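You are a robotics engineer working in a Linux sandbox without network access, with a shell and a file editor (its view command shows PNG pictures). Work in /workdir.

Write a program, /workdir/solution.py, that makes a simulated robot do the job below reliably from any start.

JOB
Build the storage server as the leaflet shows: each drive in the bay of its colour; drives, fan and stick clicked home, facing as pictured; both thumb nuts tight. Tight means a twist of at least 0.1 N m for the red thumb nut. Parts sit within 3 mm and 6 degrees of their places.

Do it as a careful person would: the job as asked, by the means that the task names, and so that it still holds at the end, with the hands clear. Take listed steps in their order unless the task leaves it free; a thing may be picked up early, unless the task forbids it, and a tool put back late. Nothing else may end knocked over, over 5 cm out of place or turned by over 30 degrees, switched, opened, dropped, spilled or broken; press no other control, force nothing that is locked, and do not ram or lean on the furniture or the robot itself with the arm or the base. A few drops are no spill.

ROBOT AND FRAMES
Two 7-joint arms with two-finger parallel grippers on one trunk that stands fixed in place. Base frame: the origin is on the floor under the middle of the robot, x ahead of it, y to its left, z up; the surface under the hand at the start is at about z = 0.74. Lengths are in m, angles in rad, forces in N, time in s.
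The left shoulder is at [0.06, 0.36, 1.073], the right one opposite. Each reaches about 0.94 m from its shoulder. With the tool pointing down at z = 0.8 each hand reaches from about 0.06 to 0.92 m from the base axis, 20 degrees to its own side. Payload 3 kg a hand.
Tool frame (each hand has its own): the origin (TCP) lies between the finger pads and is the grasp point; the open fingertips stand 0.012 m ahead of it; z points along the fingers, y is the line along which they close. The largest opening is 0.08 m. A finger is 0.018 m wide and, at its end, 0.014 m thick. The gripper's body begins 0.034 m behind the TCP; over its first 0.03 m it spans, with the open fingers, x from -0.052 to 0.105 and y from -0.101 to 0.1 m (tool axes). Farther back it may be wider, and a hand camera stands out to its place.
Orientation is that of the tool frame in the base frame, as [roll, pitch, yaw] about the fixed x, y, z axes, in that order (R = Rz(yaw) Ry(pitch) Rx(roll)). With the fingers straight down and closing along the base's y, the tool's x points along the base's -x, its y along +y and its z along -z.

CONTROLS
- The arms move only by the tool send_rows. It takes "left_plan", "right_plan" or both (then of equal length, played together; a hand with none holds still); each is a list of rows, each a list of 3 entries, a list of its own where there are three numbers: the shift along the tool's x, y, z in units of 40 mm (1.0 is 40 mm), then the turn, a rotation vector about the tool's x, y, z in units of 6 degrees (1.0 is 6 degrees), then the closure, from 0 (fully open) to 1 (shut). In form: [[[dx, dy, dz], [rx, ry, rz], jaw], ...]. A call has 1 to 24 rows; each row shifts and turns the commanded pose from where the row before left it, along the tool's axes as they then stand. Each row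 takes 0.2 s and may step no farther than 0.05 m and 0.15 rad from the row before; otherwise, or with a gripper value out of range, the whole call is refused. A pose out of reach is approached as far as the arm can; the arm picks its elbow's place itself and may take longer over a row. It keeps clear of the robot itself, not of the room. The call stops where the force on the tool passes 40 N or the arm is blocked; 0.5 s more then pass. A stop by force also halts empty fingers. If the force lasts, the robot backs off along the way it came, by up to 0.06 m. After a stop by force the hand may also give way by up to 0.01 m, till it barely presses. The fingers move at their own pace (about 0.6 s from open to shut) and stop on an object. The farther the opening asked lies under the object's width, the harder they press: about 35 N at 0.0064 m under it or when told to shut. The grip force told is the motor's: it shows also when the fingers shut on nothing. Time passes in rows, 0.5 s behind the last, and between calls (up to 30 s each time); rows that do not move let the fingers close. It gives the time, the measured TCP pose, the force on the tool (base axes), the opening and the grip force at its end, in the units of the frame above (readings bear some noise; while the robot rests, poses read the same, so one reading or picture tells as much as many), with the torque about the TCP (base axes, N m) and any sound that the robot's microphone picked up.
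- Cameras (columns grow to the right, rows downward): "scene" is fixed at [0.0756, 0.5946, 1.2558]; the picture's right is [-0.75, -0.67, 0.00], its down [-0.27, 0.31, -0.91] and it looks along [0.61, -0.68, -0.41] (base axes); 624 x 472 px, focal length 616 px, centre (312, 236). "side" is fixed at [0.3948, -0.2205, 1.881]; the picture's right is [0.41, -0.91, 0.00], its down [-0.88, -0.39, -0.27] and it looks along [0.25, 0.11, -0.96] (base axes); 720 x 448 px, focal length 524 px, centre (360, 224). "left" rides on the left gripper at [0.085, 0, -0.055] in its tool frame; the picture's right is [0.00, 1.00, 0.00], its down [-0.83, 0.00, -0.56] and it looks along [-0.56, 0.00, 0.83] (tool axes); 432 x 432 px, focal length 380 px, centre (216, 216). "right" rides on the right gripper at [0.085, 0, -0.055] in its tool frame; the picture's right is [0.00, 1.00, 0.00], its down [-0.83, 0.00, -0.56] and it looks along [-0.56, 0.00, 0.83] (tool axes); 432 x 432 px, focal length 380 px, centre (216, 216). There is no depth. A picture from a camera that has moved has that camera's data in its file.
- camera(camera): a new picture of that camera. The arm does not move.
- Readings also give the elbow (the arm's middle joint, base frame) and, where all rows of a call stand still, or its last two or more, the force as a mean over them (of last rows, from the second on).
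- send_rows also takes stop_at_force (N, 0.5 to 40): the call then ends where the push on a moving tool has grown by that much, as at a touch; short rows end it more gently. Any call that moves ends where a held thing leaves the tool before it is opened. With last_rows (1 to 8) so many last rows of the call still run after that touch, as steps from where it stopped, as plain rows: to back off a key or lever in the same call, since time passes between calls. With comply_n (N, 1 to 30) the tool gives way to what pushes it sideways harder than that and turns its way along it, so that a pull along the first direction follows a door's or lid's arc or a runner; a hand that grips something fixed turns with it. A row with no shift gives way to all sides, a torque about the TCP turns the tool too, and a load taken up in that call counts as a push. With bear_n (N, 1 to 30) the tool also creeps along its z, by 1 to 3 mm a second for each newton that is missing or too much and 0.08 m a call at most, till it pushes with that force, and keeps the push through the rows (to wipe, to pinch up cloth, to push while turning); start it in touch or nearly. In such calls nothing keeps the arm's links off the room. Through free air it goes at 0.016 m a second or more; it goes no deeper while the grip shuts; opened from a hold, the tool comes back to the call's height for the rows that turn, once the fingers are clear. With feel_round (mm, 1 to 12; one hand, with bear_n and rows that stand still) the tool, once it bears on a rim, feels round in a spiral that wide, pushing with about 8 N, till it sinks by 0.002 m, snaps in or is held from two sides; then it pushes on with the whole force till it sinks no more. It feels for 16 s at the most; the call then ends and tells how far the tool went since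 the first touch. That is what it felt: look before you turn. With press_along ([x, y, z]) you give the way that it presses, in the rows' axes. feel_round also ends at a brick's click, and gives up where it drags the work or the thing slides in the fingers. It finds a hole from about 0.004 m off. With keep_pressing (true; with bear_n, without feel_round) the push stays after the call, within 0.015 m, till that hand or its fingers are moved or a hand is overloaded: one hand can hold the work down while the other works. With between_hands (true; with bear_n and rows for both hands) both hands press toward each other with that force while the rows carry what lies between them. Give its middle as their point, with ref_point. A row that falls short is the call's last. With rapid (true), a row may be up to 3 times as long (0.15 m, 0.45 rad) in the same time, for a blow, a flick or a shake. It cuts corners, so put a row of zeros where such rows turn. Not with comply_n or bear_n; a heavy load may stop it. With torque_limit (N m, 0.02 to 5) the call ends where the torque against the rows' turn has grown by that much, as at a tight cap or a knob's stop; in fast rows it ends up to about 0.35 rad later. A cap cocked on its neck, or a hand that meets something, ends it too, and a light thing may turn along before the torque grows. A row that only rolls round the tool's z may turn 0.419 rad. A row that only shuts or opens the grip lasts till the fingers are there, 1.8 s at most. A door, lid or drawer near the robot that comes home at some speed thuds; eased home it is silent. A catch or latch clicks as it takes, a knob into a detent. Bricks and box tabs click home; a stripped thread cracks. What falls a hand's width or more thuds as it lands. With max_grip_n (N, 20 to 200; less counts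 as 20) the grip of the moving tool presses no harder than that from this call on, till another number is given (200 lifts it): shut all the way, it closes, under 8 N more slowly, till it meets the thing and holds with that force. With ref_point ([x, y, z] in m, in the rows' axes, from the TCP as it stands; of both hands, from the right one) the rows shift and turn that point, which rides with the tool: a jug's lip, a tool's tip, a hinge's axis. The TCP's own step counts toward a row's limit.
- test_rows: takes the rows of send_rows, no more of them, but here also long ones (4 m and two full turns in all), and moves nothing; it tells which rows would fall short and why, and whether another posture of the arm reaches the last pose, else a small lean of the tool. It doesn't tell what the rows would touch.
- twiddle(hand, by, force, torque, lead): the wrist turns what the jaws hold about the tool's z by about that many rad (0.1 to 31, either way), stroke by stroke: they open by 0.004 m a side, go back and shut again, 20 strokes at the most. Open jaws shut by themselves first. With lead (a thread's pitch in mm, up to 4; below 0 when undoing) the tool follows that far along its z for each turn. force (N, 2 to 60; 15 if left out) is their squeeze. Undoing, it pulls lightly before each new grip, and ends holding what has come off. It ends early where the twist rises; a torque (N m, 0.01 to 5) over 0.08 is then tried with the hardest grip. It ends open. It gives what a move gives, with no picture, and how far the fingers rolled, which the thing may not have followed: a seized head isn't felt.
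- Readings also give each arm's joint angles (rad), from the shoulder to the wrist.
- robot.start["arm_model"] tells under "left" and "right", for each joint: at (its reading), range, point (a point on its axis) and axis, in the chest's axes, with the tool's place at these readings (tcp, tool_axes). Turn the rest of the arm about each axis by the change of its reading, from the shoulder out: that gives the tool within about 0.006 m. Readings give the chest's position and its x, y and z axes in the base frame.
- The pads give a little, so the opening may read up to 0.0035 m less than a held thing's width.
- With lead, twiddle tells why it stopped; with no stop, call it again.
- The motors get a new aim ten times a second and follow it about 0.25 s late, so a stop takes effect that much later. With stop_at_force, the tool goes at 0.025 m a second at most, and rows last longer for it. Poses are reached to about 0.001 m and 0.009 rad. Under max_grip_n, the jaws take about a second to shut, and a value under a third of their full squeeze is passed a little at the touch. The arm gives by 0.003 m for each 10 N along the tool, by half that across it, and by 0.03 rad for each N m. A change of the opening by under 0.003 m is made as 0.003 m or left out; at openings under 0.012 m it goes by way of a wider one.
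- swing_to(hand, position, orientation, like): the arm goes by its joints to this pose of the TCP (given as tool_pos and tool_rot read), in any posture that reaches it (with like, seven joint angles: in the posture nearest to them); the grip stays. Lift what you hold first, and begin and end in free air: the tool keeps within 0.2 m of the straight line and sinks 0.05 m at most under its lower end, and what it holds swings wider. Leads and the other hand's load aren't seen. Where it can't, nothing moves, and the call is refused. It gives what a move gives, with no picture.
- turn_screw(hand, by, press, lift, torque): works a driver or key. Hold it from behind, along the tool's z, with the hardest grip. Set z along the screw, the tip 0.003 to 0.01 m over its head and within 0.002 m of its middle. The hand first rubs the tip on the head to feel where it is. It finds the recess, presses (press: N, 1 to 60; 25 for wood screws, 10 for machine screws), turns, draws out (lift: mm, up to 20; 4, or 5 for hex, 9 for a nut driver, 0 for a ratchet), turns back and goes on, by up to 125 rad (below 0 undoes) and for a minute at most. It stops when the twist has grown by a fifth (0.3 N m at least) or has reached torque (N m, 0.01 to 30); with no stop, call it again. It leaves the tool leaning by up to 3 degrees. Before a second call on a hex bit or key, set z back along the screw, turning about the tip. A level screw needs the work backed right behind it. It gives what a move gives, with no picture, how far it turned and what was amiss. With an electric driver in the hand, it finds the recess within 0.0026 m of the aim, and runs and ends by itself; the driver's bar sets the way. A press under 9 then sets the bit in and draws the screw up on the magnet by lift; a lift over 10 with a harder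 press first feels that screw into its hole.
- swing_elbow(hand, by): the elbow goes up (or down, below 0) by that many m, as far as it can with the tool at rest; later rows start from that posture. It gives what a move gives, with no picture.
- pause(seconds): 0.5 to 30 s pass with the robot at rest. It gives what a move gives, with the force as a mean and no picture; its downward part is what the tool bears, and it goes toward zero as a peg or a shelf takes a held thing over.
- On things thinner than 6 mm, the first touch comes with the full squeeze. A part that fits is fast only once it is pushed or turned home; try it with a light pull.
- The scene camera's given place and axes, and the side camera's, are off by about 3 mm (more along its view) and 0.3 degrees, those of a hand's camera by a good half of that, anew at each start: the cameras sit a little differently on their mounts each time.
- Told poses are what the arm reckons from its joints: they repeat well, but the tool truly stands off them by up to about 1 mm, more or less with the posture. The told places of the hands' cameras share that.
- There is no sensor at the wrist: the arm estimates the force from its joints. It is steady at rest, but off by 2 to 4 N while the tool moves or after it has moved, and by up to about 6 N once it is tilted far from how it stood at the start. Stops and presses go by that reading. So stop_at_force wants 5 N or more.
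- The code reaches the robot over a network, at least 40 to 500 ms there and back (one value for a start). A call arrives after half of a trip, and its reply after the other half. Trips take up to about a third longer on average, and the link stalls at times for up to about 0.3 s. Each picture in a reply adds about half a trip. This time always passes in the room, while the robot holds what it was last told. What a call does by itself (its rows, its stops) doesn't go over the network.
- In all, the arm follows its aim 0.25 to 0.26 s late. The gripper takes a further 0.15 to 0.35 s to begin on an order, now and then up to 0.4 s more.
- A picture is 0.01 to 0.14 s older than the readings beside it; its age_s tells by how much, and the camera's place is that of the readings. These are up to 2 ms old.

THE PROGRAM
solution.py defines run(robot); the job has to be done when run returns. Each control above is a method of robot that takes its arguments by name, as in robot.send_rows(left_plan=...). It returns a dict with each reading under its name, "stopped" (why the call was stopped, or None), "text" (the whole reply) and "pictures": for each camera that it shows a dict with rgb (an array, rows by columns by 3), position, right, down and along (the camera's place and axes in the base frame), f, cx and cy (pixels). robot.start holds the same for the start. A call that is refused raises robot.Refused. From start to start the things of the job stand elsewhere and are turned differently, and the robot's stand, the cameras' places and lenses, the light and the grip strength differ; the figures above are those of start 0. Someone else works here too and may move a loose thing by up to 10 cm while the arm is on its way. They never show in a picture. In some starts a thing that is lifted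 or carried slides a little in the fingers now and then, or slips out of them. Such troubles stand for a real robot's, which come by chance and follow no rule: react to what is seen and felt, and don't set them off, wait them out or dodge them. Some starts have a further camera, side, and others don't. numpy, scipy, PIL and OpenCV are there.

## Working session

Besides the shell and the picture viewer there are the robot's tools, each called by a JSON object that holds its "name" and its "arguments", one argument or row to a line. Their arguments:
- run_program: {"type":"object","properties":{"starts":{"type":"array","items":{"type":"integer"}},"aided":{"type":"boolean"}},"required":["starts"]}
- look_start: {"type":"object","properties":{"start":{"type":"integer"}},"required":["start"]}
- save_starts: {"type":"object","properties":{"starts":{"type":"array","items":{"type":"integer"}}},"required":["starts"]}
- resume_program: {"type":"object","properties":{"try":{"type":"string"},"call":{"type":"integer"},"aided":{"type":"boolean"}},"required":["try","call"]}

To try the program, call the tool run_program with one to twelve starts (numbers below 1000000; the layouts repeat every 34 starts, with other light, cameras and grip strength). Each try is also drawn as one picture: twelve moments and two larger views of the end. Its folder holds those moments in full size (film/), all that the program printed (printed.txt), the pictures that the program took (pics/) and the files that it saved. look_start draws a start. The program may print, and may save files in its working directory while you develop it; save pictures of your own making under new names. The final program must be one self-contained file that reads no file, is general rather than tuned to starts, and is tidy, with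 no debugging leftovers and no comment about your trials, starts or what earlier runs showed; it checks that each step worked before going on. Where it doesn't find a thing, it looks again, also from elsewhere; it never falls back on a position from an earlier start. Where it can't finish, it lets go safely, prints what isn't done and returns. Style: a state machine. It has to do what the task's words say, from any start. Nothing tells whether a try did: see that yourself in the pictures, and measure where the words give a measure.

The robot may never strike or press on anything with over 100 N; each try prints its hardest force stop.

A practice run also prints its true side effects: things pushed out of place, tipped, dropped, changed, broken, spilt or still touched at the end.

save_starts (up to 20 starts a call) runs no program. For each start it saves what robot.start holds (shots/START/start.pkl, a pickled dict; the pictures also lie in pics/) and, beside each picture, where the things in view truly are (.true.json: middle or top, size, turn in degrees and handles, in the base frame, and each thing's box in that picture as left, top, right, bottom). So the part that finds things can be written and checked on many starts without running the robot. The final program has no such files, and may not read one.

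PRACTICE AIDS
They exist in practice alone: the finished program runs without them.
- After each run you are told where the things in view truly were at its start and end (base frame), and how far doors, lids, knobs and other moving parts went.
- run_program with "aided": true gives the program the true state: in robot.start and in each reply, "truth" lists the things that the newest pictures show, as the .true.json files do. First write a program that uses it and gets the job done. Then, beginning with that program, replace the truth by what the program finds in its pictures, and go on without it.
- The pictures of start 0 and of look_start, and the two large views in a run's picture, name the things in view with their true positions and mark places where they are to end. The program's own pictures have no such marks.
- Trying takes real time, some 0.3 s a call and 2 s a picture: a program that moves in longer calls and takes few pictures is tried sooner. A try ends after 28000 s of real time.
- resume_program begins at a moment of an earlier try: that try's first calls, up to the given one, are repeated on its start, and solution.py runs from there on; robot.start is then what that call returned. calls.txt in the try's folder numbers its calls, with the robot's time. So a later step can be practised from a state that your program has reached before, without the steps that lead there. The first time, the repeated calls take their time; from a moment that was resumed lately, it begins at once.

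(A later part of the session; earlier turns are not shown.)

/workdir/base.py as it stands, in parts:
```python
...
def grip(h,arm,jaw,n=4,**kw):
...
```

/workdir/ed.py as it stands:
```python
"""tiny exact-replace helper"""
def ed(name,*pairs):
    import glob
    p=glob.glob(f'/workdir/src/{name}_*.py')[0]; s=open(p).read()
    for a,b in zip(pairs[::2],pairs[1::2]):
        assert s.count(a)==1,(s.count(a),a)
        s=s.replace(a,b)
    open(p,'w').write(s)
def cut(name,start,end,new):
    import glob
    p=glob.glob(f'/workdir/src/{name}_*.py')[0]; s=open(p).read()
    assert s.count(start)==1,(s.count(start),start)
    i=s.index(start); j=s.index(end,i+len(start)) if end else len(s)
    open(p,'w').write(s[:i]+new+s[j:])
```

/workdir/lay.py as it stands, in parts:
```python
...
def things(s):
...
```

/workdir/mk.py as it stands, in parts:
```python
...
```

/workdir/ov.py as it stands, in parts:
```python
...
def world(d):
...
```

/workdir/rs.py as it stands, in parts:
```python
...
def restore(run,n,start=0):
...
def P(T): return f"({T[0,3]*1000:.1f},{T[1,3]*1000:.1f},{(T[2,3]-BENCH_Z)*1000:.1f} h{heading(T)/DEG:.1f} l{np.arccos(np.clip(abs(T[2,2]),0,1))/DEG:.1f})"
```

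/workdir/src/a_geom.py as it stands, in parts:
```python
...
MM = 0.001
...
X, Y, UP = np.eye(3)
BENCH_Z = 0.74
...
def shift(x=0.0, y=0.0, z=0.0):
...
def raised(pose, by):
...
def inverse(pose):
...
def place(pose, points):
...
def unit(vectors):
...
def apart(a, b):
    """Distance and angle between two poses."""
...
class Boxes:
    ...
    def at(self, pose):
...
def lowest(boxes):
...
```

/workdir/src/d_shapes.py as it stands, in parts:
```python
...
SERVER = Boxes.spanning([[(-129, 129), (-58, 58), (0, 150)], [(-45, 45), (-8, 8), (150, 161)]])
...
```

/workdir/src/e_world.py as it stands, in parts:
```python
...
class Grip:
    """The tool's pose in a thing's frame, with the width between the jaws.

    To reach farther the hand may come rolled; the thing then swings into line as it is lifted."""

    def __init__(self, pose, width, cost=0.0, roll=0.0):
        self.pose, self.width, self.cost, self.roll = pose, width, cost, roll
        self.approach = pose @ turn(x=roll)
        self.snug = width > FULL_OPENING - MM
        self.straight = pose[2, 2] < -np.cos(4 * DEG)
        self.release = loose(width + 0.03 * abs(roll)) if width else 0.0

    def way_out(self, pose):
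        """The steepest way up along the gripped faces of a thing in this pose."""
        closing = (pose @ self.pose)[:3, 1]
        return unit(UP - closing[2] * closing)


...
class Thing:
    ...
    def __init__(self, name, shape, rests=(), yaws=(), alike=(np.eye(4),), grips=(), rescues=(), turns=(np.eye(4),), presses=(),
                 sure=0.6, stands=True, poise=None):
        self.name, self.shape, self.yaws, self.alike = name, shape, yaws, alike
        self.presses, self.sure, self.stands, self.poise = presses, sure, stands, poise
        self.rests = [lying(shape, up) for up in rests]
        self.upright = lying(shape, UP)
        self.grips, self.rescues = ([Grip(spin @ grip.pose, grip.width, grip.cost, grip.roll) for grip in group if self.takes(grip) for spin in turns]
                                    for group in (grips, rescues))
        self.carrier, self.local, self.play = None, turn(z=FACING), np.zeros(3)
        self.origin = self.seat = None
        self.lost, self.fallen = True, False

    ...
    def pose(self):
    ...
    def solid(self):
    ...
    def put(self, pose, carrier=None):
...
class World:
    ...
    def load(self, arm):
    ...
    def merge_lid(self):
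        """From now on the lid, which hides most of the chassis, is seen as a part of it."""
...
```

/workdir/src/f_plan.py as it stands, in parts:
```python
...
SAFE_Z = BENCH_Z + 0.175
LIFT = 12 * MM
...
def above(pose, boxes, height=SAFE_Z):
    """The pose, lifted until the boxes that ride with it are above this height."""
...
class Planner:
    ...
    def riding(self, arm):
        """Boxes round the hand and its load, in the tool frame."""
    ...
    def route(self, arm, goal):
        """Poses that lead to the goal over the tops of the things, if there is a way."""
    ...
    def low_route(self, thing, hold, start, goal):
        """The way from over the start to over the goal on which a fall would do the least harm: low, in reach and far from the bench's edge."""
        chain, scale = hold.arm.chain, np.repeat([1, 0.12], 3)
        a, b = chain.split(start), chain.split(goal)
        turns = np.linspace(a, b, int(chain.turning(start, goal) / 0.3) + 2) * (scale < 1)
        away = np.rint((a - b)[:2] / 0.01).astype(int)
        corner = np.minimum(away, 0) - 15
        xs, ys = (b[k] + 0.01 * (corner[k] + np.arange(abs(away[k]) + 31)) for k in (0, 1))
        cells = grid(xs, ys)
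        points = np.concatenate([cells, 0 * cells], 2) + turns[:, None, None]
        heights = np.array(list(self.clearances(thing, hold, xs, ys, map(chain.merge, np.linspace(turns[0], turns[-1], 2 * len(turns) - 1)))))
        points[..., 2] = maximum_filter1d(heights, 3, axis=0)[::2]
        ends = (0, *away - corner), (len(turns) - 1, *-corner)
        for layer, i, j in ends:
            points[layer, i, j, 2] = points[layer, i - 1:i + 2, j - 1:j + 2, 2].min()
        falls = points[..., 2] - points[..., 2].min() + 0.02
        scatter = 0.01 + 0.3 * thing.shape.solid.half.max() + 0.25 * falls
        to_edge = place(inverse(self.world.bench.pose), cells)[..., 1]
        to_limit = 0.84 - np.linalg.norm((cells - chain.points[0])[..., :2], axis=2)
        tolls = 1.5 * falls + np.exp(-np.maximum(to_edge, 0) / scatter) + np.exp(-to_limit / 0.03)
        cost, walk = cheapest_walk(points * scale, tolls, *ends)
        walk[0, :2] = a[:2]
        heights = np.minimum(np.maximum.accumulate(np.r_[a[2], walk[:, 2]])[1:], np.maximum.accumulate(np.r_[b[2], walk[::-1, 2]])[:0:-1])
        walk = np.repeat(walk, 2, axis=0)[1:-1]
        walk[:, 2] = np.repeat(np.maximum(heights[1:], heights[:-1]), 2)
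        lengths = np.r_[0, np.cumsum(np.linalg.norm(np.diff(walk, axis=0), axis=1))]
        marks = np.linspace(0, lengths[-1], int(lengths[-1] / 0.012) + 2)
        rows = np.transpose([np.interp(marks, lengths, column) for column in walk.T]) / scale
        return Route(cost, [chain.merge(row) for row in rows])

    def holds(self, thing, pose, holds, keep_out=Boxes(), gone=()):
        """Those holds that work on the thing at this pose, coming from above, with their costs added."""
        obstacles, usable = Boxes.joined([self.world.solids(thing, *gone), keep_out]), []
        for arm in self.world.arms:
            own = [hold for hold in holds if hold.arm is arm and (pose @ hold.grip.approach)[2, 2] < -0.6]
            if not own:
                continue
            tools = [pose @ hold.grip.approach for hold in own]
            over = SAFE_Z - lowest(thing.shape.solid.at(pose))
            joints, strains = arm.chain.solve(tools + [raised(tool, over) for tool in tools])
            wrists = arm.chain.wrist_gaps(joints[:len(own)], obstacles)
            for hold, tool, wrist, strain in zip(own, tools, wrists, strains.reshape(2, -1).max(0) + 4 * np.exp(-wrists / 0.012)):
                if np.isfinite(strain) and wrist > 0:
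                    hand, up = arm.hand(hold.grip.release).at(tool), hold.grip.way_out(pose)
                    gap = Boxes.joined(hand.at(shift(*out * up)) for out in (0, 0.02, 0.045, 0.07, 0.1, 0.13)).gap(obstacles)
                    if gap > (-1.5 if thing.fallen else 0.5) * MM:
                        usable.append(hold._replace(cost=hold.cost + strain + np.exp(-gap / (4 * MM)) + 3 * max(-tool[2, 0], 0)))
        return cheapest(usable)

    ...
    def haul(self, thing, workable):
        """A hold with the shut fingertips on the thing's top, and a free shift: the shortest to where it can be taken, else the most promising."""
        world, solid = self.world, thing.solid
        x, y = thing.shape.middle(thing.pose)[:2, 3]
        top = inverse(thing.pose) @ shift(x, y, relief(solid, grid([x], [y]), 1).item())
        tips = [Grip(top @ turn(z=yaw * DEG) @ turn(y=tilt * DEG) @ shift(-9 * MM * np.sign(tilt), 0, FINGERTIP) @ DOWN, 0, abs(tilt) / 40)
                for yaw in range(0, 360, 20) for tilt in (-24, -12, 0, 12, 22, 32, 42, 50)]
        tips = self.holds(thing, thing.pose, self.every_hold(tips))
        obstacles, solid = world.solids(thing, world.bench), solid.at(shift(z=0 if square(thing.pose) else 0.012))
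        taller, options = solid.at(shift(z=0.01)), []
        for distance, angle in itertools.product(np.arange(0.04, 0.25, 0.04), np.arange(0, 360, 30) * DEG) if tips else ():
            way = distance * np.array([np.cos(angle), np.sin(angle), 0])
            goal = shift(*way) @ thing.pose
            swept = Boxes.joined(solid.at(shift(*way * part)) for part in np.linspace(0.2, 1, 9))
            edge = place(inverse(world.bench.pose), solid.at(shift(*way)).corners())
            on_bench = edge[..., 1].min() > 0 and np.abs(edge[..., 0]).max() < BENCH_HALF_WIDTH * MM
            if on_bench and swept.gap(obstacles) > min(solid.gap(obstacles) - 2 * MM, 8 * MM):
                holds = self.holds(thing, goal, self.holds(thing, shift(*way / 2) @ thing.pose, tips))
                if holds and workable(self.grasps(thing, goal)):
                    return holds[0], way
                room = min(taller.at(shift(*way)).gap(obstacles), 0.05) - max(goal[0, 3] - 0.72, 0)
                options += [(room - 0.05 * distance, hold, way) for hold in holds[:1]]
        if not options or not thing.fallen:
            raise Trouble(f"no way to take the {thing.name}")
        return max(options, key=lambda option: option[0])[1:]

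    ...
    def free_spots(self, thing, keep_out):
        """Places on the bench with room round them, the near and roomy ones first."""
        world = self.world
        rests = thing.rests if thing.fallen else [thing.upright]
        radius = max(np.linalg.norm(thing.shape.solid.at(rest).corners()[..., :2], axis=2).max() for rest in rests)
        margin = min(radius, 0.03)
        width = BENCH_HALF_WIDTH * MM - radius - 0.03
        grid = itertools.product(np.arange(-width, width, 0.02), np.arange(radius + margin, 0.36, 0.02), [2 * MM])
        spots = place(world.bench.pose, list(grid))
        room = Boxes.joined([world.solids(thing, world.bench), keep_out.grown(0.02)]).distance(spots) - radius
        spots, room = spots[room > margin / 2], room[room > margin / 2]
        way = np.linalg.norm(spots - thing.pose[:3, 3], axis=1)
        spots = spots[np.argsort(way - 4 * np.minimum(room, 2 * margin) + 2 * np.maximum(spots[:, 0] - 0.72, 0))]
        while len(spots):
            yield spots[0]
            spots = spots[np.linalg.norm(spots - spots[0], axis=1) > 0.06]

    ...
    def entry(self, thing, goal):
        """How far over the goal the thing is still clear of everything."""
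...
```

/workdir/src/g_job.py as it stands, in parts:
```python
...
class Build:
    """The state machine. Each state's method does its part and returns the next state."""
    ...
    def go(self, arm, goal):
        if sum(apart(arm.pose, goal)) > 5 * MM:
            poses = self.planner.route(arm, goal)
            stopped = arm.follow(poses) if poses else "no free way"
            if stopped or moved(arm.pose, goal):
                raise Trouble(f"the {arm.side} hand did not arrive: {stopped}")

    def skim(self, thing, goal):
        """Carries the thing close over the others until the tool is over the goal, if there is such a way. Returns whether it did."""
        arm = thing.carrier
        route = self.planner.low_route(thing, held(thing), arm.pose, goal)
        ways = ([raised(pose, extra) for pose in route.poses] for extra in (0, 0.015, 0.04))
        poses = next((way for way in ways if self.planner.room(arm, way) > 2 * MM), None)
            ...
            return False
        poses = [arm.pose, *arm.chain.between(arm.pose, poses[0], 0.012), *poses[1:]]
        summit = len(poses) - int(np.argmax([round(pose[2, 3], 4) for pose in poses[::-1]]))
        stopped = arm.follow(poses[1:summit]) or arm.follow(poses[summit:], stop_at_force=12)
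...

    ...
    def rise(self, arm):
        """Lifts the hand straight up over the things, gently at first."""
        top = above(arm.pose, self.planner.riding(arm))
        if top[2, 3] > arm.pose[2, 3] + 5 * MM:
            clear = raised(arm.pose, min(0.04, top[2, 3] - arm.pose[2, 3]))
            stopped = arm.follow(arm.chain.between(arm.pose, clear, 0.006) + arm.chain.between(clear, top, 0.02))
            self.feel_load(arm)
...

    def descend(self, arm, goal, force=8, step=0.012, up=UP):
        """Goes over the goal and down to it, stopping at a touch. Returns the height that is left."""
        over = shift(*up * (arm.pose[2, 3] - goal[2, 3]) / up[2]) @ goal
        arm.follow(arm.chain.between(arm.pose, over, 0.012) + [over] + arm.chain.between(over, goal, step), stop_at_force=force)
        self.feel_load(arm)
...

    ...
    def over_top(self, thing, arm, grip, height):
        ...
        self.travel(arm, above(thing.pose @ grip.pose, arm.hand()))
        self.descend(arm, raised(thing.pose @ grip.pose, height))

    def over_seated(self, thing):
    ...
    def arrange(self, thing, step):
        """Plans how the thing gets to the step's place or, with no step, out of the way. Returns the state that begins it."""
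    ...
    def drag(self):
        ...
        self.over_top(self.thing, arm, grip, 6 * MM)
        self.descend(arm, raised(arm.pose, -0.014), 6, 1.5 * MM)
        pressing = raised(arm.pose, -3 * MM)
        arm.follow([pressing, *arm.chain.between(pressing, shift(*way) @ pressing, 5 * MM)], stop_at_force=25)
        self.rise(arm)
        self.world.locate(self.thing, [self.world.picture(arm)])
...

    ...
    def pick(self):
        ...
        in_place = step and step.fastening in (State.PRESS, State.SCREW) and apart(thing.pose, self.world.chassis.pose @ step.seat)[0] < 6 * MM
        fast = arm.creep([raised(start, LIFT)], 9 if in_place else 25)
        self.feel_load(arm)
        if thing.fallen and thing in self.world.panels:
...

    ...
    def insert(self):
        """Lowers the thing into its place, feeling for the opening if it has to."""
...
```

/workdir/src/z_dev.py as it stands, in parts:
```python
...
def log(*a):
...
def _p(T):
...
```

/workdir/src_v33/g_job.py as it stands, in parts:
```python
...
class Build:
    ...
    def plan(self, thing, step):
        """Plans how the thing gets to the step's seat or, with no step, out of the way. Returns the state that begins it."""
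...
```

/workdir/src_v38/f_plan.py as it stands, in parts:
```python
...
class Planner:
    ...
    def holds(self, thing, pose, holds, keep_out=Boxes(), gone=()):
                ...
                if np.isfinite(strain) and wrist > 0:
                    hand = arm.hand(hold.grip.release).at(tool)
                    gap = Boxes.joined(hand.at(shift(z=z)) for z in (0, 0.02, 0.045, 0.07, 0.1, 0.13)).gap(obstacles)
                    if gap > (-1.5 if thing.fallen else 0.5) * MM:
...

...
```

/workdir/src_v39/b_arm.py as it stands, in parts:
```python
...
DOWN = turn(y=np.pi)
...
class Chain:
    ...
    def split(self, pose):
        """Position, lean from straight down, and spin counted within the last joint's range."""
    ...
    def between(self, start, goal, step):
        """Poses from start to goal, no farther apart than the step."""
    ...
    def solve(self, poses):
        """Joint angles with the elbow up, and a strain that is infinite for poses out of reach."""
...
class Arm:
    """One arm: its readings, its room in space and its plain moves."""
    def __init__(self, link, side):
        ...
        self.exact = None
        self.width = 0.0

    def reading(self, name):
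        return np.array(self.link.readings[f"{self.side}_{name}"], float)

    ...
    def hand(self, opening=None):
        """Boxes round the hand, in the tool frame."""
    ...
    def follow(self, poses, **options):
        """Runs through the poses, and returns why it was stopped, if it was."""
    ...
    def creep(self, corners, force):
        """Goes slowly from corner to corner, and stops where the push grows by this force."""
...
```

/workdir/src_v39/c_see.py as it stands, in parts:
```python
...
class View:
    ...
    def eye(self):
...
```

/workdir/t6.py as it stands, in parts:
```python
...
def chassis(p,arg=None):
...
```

```bash
cd /workdir && cat > tmp/e6.py <<'E'
from ed import *
ed('e','''    To reach farther the hand may come rolled; the thing then swings into line as it is lifted."""

    def __init__(self, pose, width, cost=0.0, roll=0.0):
        self.pose, self.width, self.cost, self.roll = pose, width, cost, roll
''','''    To reach farther the hand may come rolled; the thing then swings into line as it is lifted.
    To get into a corner it may come and go along its fingers."""

    def __init__(self, pose, width, cost=0.0, roll=0.0, along_fingers=False):
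        self.pose, self.width, self.cost, self.roll, self.along_fingers = pose, width, cost, roll, along_fingers
''',
'''        """The steepest way up along the gripped faces of a thing in this pose."""
        closing = (pose @ self.pose)[:3, 1]
        return unit(UP - closing[2] * closing)
''','''        """The way up from a thing in this pose: along the fingers, or the steepest one along the gripped faces."""
        _, closing, fingers = (pose @ self.pose)[:3, :3].T
        return -fingers if self.along_fingers else unit(UP - closing[2] * closing)
''',
'''                                    for group in (grips, rescues))
''','''                                    for group in (grips, rescues))
        if poise:
            self.rescues = [Grip(grip.pose, grip.width, grip.cost + 0.5, along_fingers=True) for grip in self.grips + self.rescues]
''')
ed('f',''' @ DOWN, 0, abs(tilt) / 40)
''',''' @ DOWN, 0, abs(tilt) / 40,
                     along_fingers=True)
''',
'''            tools = [pose @ hold.grip.approach for hold in own]
            over = SAFE_Z - lowest(thing.shape.solid.at(pose))
            joints, strains = arm.chain.solve(tools + [raised(tool, over) for tool in tools])
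''','''            tools, ups = [pose @ hold.grip.approach for hold in own], [hold.grip.way_out(pose) for hold in own]
            over = SAFE_Z - lowest(thing.shape.solid.at(pose))
            joints, strains = arm.chain.solve(tools + [raised(tool, over, up) for tool, up in zip(tools, ups)])
''',
'''            for hold, tool, wrist, strain in zip(own, tools, wrists, strains.reshape(2, -1).max(0) + 4 * np.exp(-wrists / 0.012)):
''','''            for hold, tool, up, wrist, strain in zip(own, tools, ups, wrists, strains.reshape(2, -1).max(0) + 4 * np.exp(-wrists / 0.012)):
''',
'''                    hand, up = arm.hand(hold.grip.release).at(tool), hold.grip.way_out(pose)
''','''                    hand = arm.hand(hold.grip.release).at(tool)
''')
E
PYTHONPATH=$PYTHONPATH:. python tmp/e6.py; grep -n "def raised" -A3 src/a_geom.py; cat > t69.py <<'E'
"""stick routes"""
from rs import *
ims=[]
for run in sys.argv[1:]:
    for f in sorted(glob.glob(f'runs/{run}/s*.pkl')):
        if sum(load(f)['done'])==11: break
    b=restore(run,int(f[-7:-4])); w=b.world; w.merge_lid(); w.chassis.local[2,3]=BENCH_Z+0.001; b.keep_out=SERVER.at(w.chassis.pose); step=b.steps[-1]
    b.arrange(w.stick,step); c=b.plan; g=c.first.grip.pose; arm=c.first.arm; arm.width=0.018
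    goal=shift(*w.chassis.pose[:3,:3]@step.lookout)@raised(c.goal@g,b.planner.entry(w.stick,c.goal))
    r=b.planner.low_route(w.stick,c.first,raised(w.stick.pose@g,LIFT),goal)
    print(run,arm.side,P(c.goal@g),f'cost {r.cost:.3f}',' '.join('(%d,%d,%d)'%tuple((p[:3,3]-BENCH_Z*UP)*1000) for p in r.poses[::4]+r.poses[-1:]),'edge',round(w.bench.pose[0,3]*1000))
E
```

```text
39:def raised(pose, by):
40-    return shift(z=by) @ pose
41-
42-
```

```bash
cd /workdir && cat > tmp/e7.py <<'E'
from ed import *
ed('a','''def raised(pose, by):
    return shift(z=by) @ pose
''','''def raised(pose, by, way=UP):
    return shift(*by * way / way[2]) @ pose
''')
ed('b','''        self.width = 0.0

''','''        self.width = 0.0
        self.way_out = UP

''')
ed('g','''        if sum(apart(arm.pose, goal)) > 5 * MM:
            poses = self.planner.route(arm, goal)
''','''        if sum(apart(arm.pose, goal)) > 5 * MM:
            arm.way_out = UP
            poses = self.planner.route(arm, goal)
''',
'''        poses = [arm.pose, *arm.chain.between(arm.pose, poses[0], 0.012), *poses[1:]]
''','''        poses, arm.way_out = [arm.pose, *arm.chain.between(arm.pose, poses[0], 0.012), *poses[1:]], UP
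''',
'''        """Lifts the hand straight up over the things, gently at first."""
        top = above(arm.pose, self.planner.riding(arm))
        if top[2, 3] > arm.pose[2, 3] + 5 * MM:
            clear = raised(arm.pose, min(0.04, top[2, 3] - arm.pose[2, 3]))
''','''        """Lifts the hand over the things the way it came, gently at first."""
        height = above(arm.pose, self.planner.riding(arm))[2, 3] - arm.pose[2, 3]
        if height > 5 * MM:
            clear, top = (raised(arm.pose, by, arm.way_out) for by in (min(0.04, height), height))
''',
'''    def descend(self, arm, goal, force=8, step=0.012, up=UP):
        """Goes over the goal and down to it, stopping at a touch. Returns the height that is left."""
        over = shift(*up * (arm.pose[2, 3] - goal[2, 3]) / up[2]) @ goal
''','''    def descend(self, arm, goal, force=8, step=0.012, up=UP):
        """Goes over the goal and down to it, stopping at a touch. Returns the height that is left."""
        over, arm.way_out = raised(goal, arm.pose[2, 3] - goal[2, 3], up), up
''',
'''        self.descend(arm, raised(thing.pose @ grip.pose, height))
''','''        self.descend(arm, raised(thing.pose @ grip.pose, height), up=grip.way_out(thing.pose))
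''',
'''        self.descend(arm, raised(arm.pose, -0.014), 6, 1.5 * MM)
        pressing = raised(arm.pose, -3 * MM)
        arm.follow([pressing, *arm.chain.between(pressing, shift(*way) @ pressing, 5 * MM)], stop_at_force=25)
''','''        arm.creep([raised(arm.pose, -0.014)], 6)
        pressing = raised(arm.pose, -3 * MM)
        arm.follow([pressing, *arm.chain.between(pressing, shift(*way) @ pressing, 5 * MM)], stop_at_force=25)
        self.thing.put(shift(*(arm.pose - pressing)[:2, 3]) @ self.thing.pose)
''',
'''        fast = arm.creep([raised(start, LIFT)], 9 if in_place else 25)
''','''        arm.way_out = arm.way_out if grip.along_fingers else UP
        fast = arm.creep([raised(start, LIFT, arm.way_out)], 9 if in_place else 25)
''')
E
PYTHONPATH=$PYTHONPATH:. python tmp/e7.py; python t67.py 039_start1083:-1 038_start1061:-1 038_start1072:-1;  python t69.py 039_start1074 039_start1075 039_start1076 039_start1079 039_start1080 039_start1082 039_start1084 039_start1085
```

```text
039_start1083 386 thumb nut (588.7,64.5,15.9 h136.3 l5.9) relay left w18 (588.7,64.6,16.6 h90.3 l20.4) (535.6,95.5,17.1 h136.0 l15.0) 3s
038_start1061 335 boot stick (593.3,81.6,8.8 h-134.4 l88.8) drag left (574.4,77.2,32.9 h-100.0 l50.0) by [200.   0.   0.] 7s
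038_start1072 192 green drive (654.3,64.9,14.7 h-89.3 l17.7) seat left w70 (680.4,65.1,96.7 h-79.4 l34.3) (668.4,-143.8,29.1 h-87.4 l0.1) 0s
038_start1072 192 fan (875.7,98.5,12.7 h-52.5 l89.7) NONE 0s
039_start1074 left (537.0,-215.6,64.0 h0.2 l32.9) cost 0.487 (708,206,65) (673,175,65) (648,149,77) (614,116,77) (567,114,77) (543,85,77) (540,41,77) (523,14,81) (523,-33,81) (523,-81,81) (523,-128,81) (523,-176,81) (523,-215,90) (523,-215,90) edge 511
039_start1075 left (584.4,-161.4,63.9 h-0.1 l32.9) cost 0.523 (760,255,65) (725,223,65) (720,178,65) (730,168,98) (736,162,132) (740,120,132) (720,97,148) (710,78,172) (700,52,189) (683,11,189) (647,-14,189) (640,-58,189) (623,-98,189) (590,-131,188) (580,-141,154) (570,-151,121) (570,-161,119) edge 563
039_start1076 left (589.7,-164.5,63.7 h-0.2 l33.0) cost 0.401 (758,252,64) (722,222,64) (697,197,77) (663,165,77) (616,165,77) (595,132,77) (595,85,77) (585,47,82) (575,4,82) (575,-43,82) (575,-90,82) (575,-134,85) (575,-164,90) edge 561
039_start1079 left (588.7,-164.9,63.9 h0.7 l32.9) cost 0.489 (759,254,64) (723,223,64) (699,199,77) (666,166,77) (619,164,77) (594,136,77) (592,92,77) (574,62,82) (574,15,82) (574,-31,82) (574,-79,82) (574,-126,82) (574,-165,90) (574,-165,90) edge 562
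039_start1080 left (536.5,-115.3,63.8 h-0.7 l33.1) cost 0.394 (710,304,65) (679,272,65) (654,246,76) (620,214,76) (573,214,76) (542,193,76) (542,145,76) (532,107,81) (532,60,81) (532,13,81) (532,-33,81) (532,-80,81) (522,-115,90) (522,-115,90) edge 513
039_start1082 left (543.9,-71.5,64.4 h4.7 l32.9) cost 0.398 (709,353,65) (729,317,68) (739,280,75) (749,237,75) (749,193,78) (759,168,97) (759,130,106) (755,103,125) (738,76,139) (709,47,144) (698,25,165) (688,5,189) (661,-30,189) (624,-52,190) (577,-52,189) (544,-57,177) (529,-72,150) (529,-72,150) edge 512
039_start1084 left (587.5,-218.6,63.5 h-1.0 l33.1) cost 0.499 (760,203,64) (725,173,64) (700,148,76) (667,115,76) (621,111,76) (603,76,76) (594,42,76) (583,4,81) (573,-38,81) (573,-85,81) (573,-132,81) (573,-179,81) (573,-218,90) (573,-218,90) edge 563
039_start1085 left (586.7,-215.7,63.3 h0.6 l33.2) cost 0.539 (760,206,64) (726,178,64) (701,153,76) (668,119,76) (623,113,76) (592,91,76) (592,43,76) (572,19,76) (572,-22,81) (572,-70,81) (572,-117,81) (572,-165,81) (572,-204,89) (572,-216,89) edge 562
```

```bash
cd /workdir && cat > tmp/e8.py <<'E'
from ed import *
ed('f','''        walk[0, :2] = a[:2]
''','''        walk[0, :2], walk[-1, 2] = a[:2], max(walk[-1, 2], b[2])
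        walk = np.r_[walk, walk[-1:]]
''',
'''        spots = spots[np.argsort(way - 4 * np.minimum(room, 2 * margin) + 2 * np.maximum(spots[:, 0] - 0.72, 0))]
''','''        brink = thing.fallen * np.maximum(0.1 - place(inverse(world.bench.pose), spots)[:, 1], 0)
        spots = spots[np.argsort(way - 4 * np.minimum(room, 2 * margin) + 2 * np.maximum(spots[:, 0] - 0.72, 0) + 8 * brink)]
''')
E
PYTHONPATH=$PYTHONPATH:. python tmp/e8.py; python t69.py 039_start1074 039_start1082;  python t67.py 039_start1083:-1
```

```text
039_start1074 left (537.0,-215.6,64.0 h0.2 l32.9) cost 0.487 (708,206,65) (674,175,65) (649,150,77) (615,117,77) (569,114,77) (543,88,77) (541,42,77) (523,14,78) (523,-29,81) (523,-76,81) (523,-123,81) (523,-171,81) (523,-205,94) (523,-215,120) edge 511
039_start1082 left (543.9,-71.5,64.4 h4.7 l32.9) cost 0.398 (709,353,65) (729,317,69) (739,279,75) (749,236,75) (749,191,78) (759,167,98) (759,128,106) (754,101,125) (736,74,139) (709,44,144) (695,23,165) (685,2,189) (658,-33,189) (619,-52,190) (572,-52,189) (540,-62,177) (529,-72,144) (529,-72,120) edge 512
039_start1083 386 thumb nut (588.7,64.5,15.9 h136.3 l5.9) relay left w18 (588.7,64.6,16.6 h90.3 l20.4) (733.8,-2.1,17.1 h46.0 l15.0) 3s
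```

```bash
cd /workdir && cat > h6.py <<'E'

import zlib
ODDS = dict(drive=0.35, filter=0.8, fan=0.4, panel=0.0, lid=0.15, nut=0.5, stick=0.75)
_rng = [None]; _due = [None]; _had = set()
_pk = Build.pick
def _pick(self):
    if _rng[0] is None: _rng[0] = np.random.default_rng(zlib.crc32(np.asarray(self.link.robot.start['left_tool_pos']).tobytes()) + 1)
    r = _pk(self); th = self.thing; _due[0] = None
    if th.carrier is not None and self.plan.final and not self.plan.first.grip.snug and id(th) not in _had:
        _had.add(id(th))
        if _rng[0].random() < ODDS[th.name.split()[-1]] and not th.fallen: _due[0] = (self.link.readings['t'] + _rng[0].uniform(1, 9), th)
    return r
Build.pick = _pick
_ins = Build.insert
def _insert(self):
    _due[0] = None; return _ins(self)
Build.insert = _insert
_ch = Build.choose
def _choose(self):
    w = self.world
    if self.effort > 55 and not any(map(w.load, w.arms)):
        bad = [t for t in w.parts if t.carrier is None and (t.lost or t.fallen) and t in w.things and id(t) not in _gone]
        for t in bad[:1]:
            log('GAVEUP', t.name, t.lost, _p(t.pose)); _gone.add(id(t)); self.effort = 0
            st = next(s for s in self.steps if t in s.things and not s.done); st.done = True
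            if len(st.things) > 1:
                for s in self.steps:
                    if t in s.things: s.things = [x for x in s.things if x is not t] or s.things
            if t.lost: w.things.remove(t); w.things.insert(0, t); t.put(shift(3, 0, 0))
    return _ch(self)
_gone = set()
Build.choose = _choose
_send = Arm.send
def _snd(self, steps, **o):
    due = _due[0]
    if due and due[1].carrier is self:
        k = max(int((due[0] - self.link.readings['t']) / 0.2), 0)
        if k < len(steps):
            _due[0] = None; op = self.opening
            if k: _send(self, steps[:k], **o)
            log('DROP', due[1].name, _p(due[1].pose))
            self.opening = min(self.width + 0.008, 0.08); _send(self, steps[k:k + 2] + [np.eye(4)] * 6)
            self.opening = op; r = dict(_send(self, [np.eye(4)] * 3)); r['stopped'] = 'it slipped'
            return r
    return _send(self, steps, **o)
Arm.send = _snd
E
sed -i 's/w.things.remove(t); w.things.insert(0, t); t.put/t.put/' h6.py; python mk.py hook=h6.py cap=1100; python tplan.py 3 2>&1 | tail -22 | cut -c1-200
```

```text
2437 lines
3: thum r0 z69/83 R(0.60,-0.54)|slide r0 12/12 |thum r23!3.3 z18/55 HIGH-11 R(0.72,-0.32)|blue l0 z127/50|gree l0 z93/28|yell l0 z127/46|red l0 z93/26|fan l30!2.5>r>l z177/36 l0|dust l0 z77/25|side r0
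```

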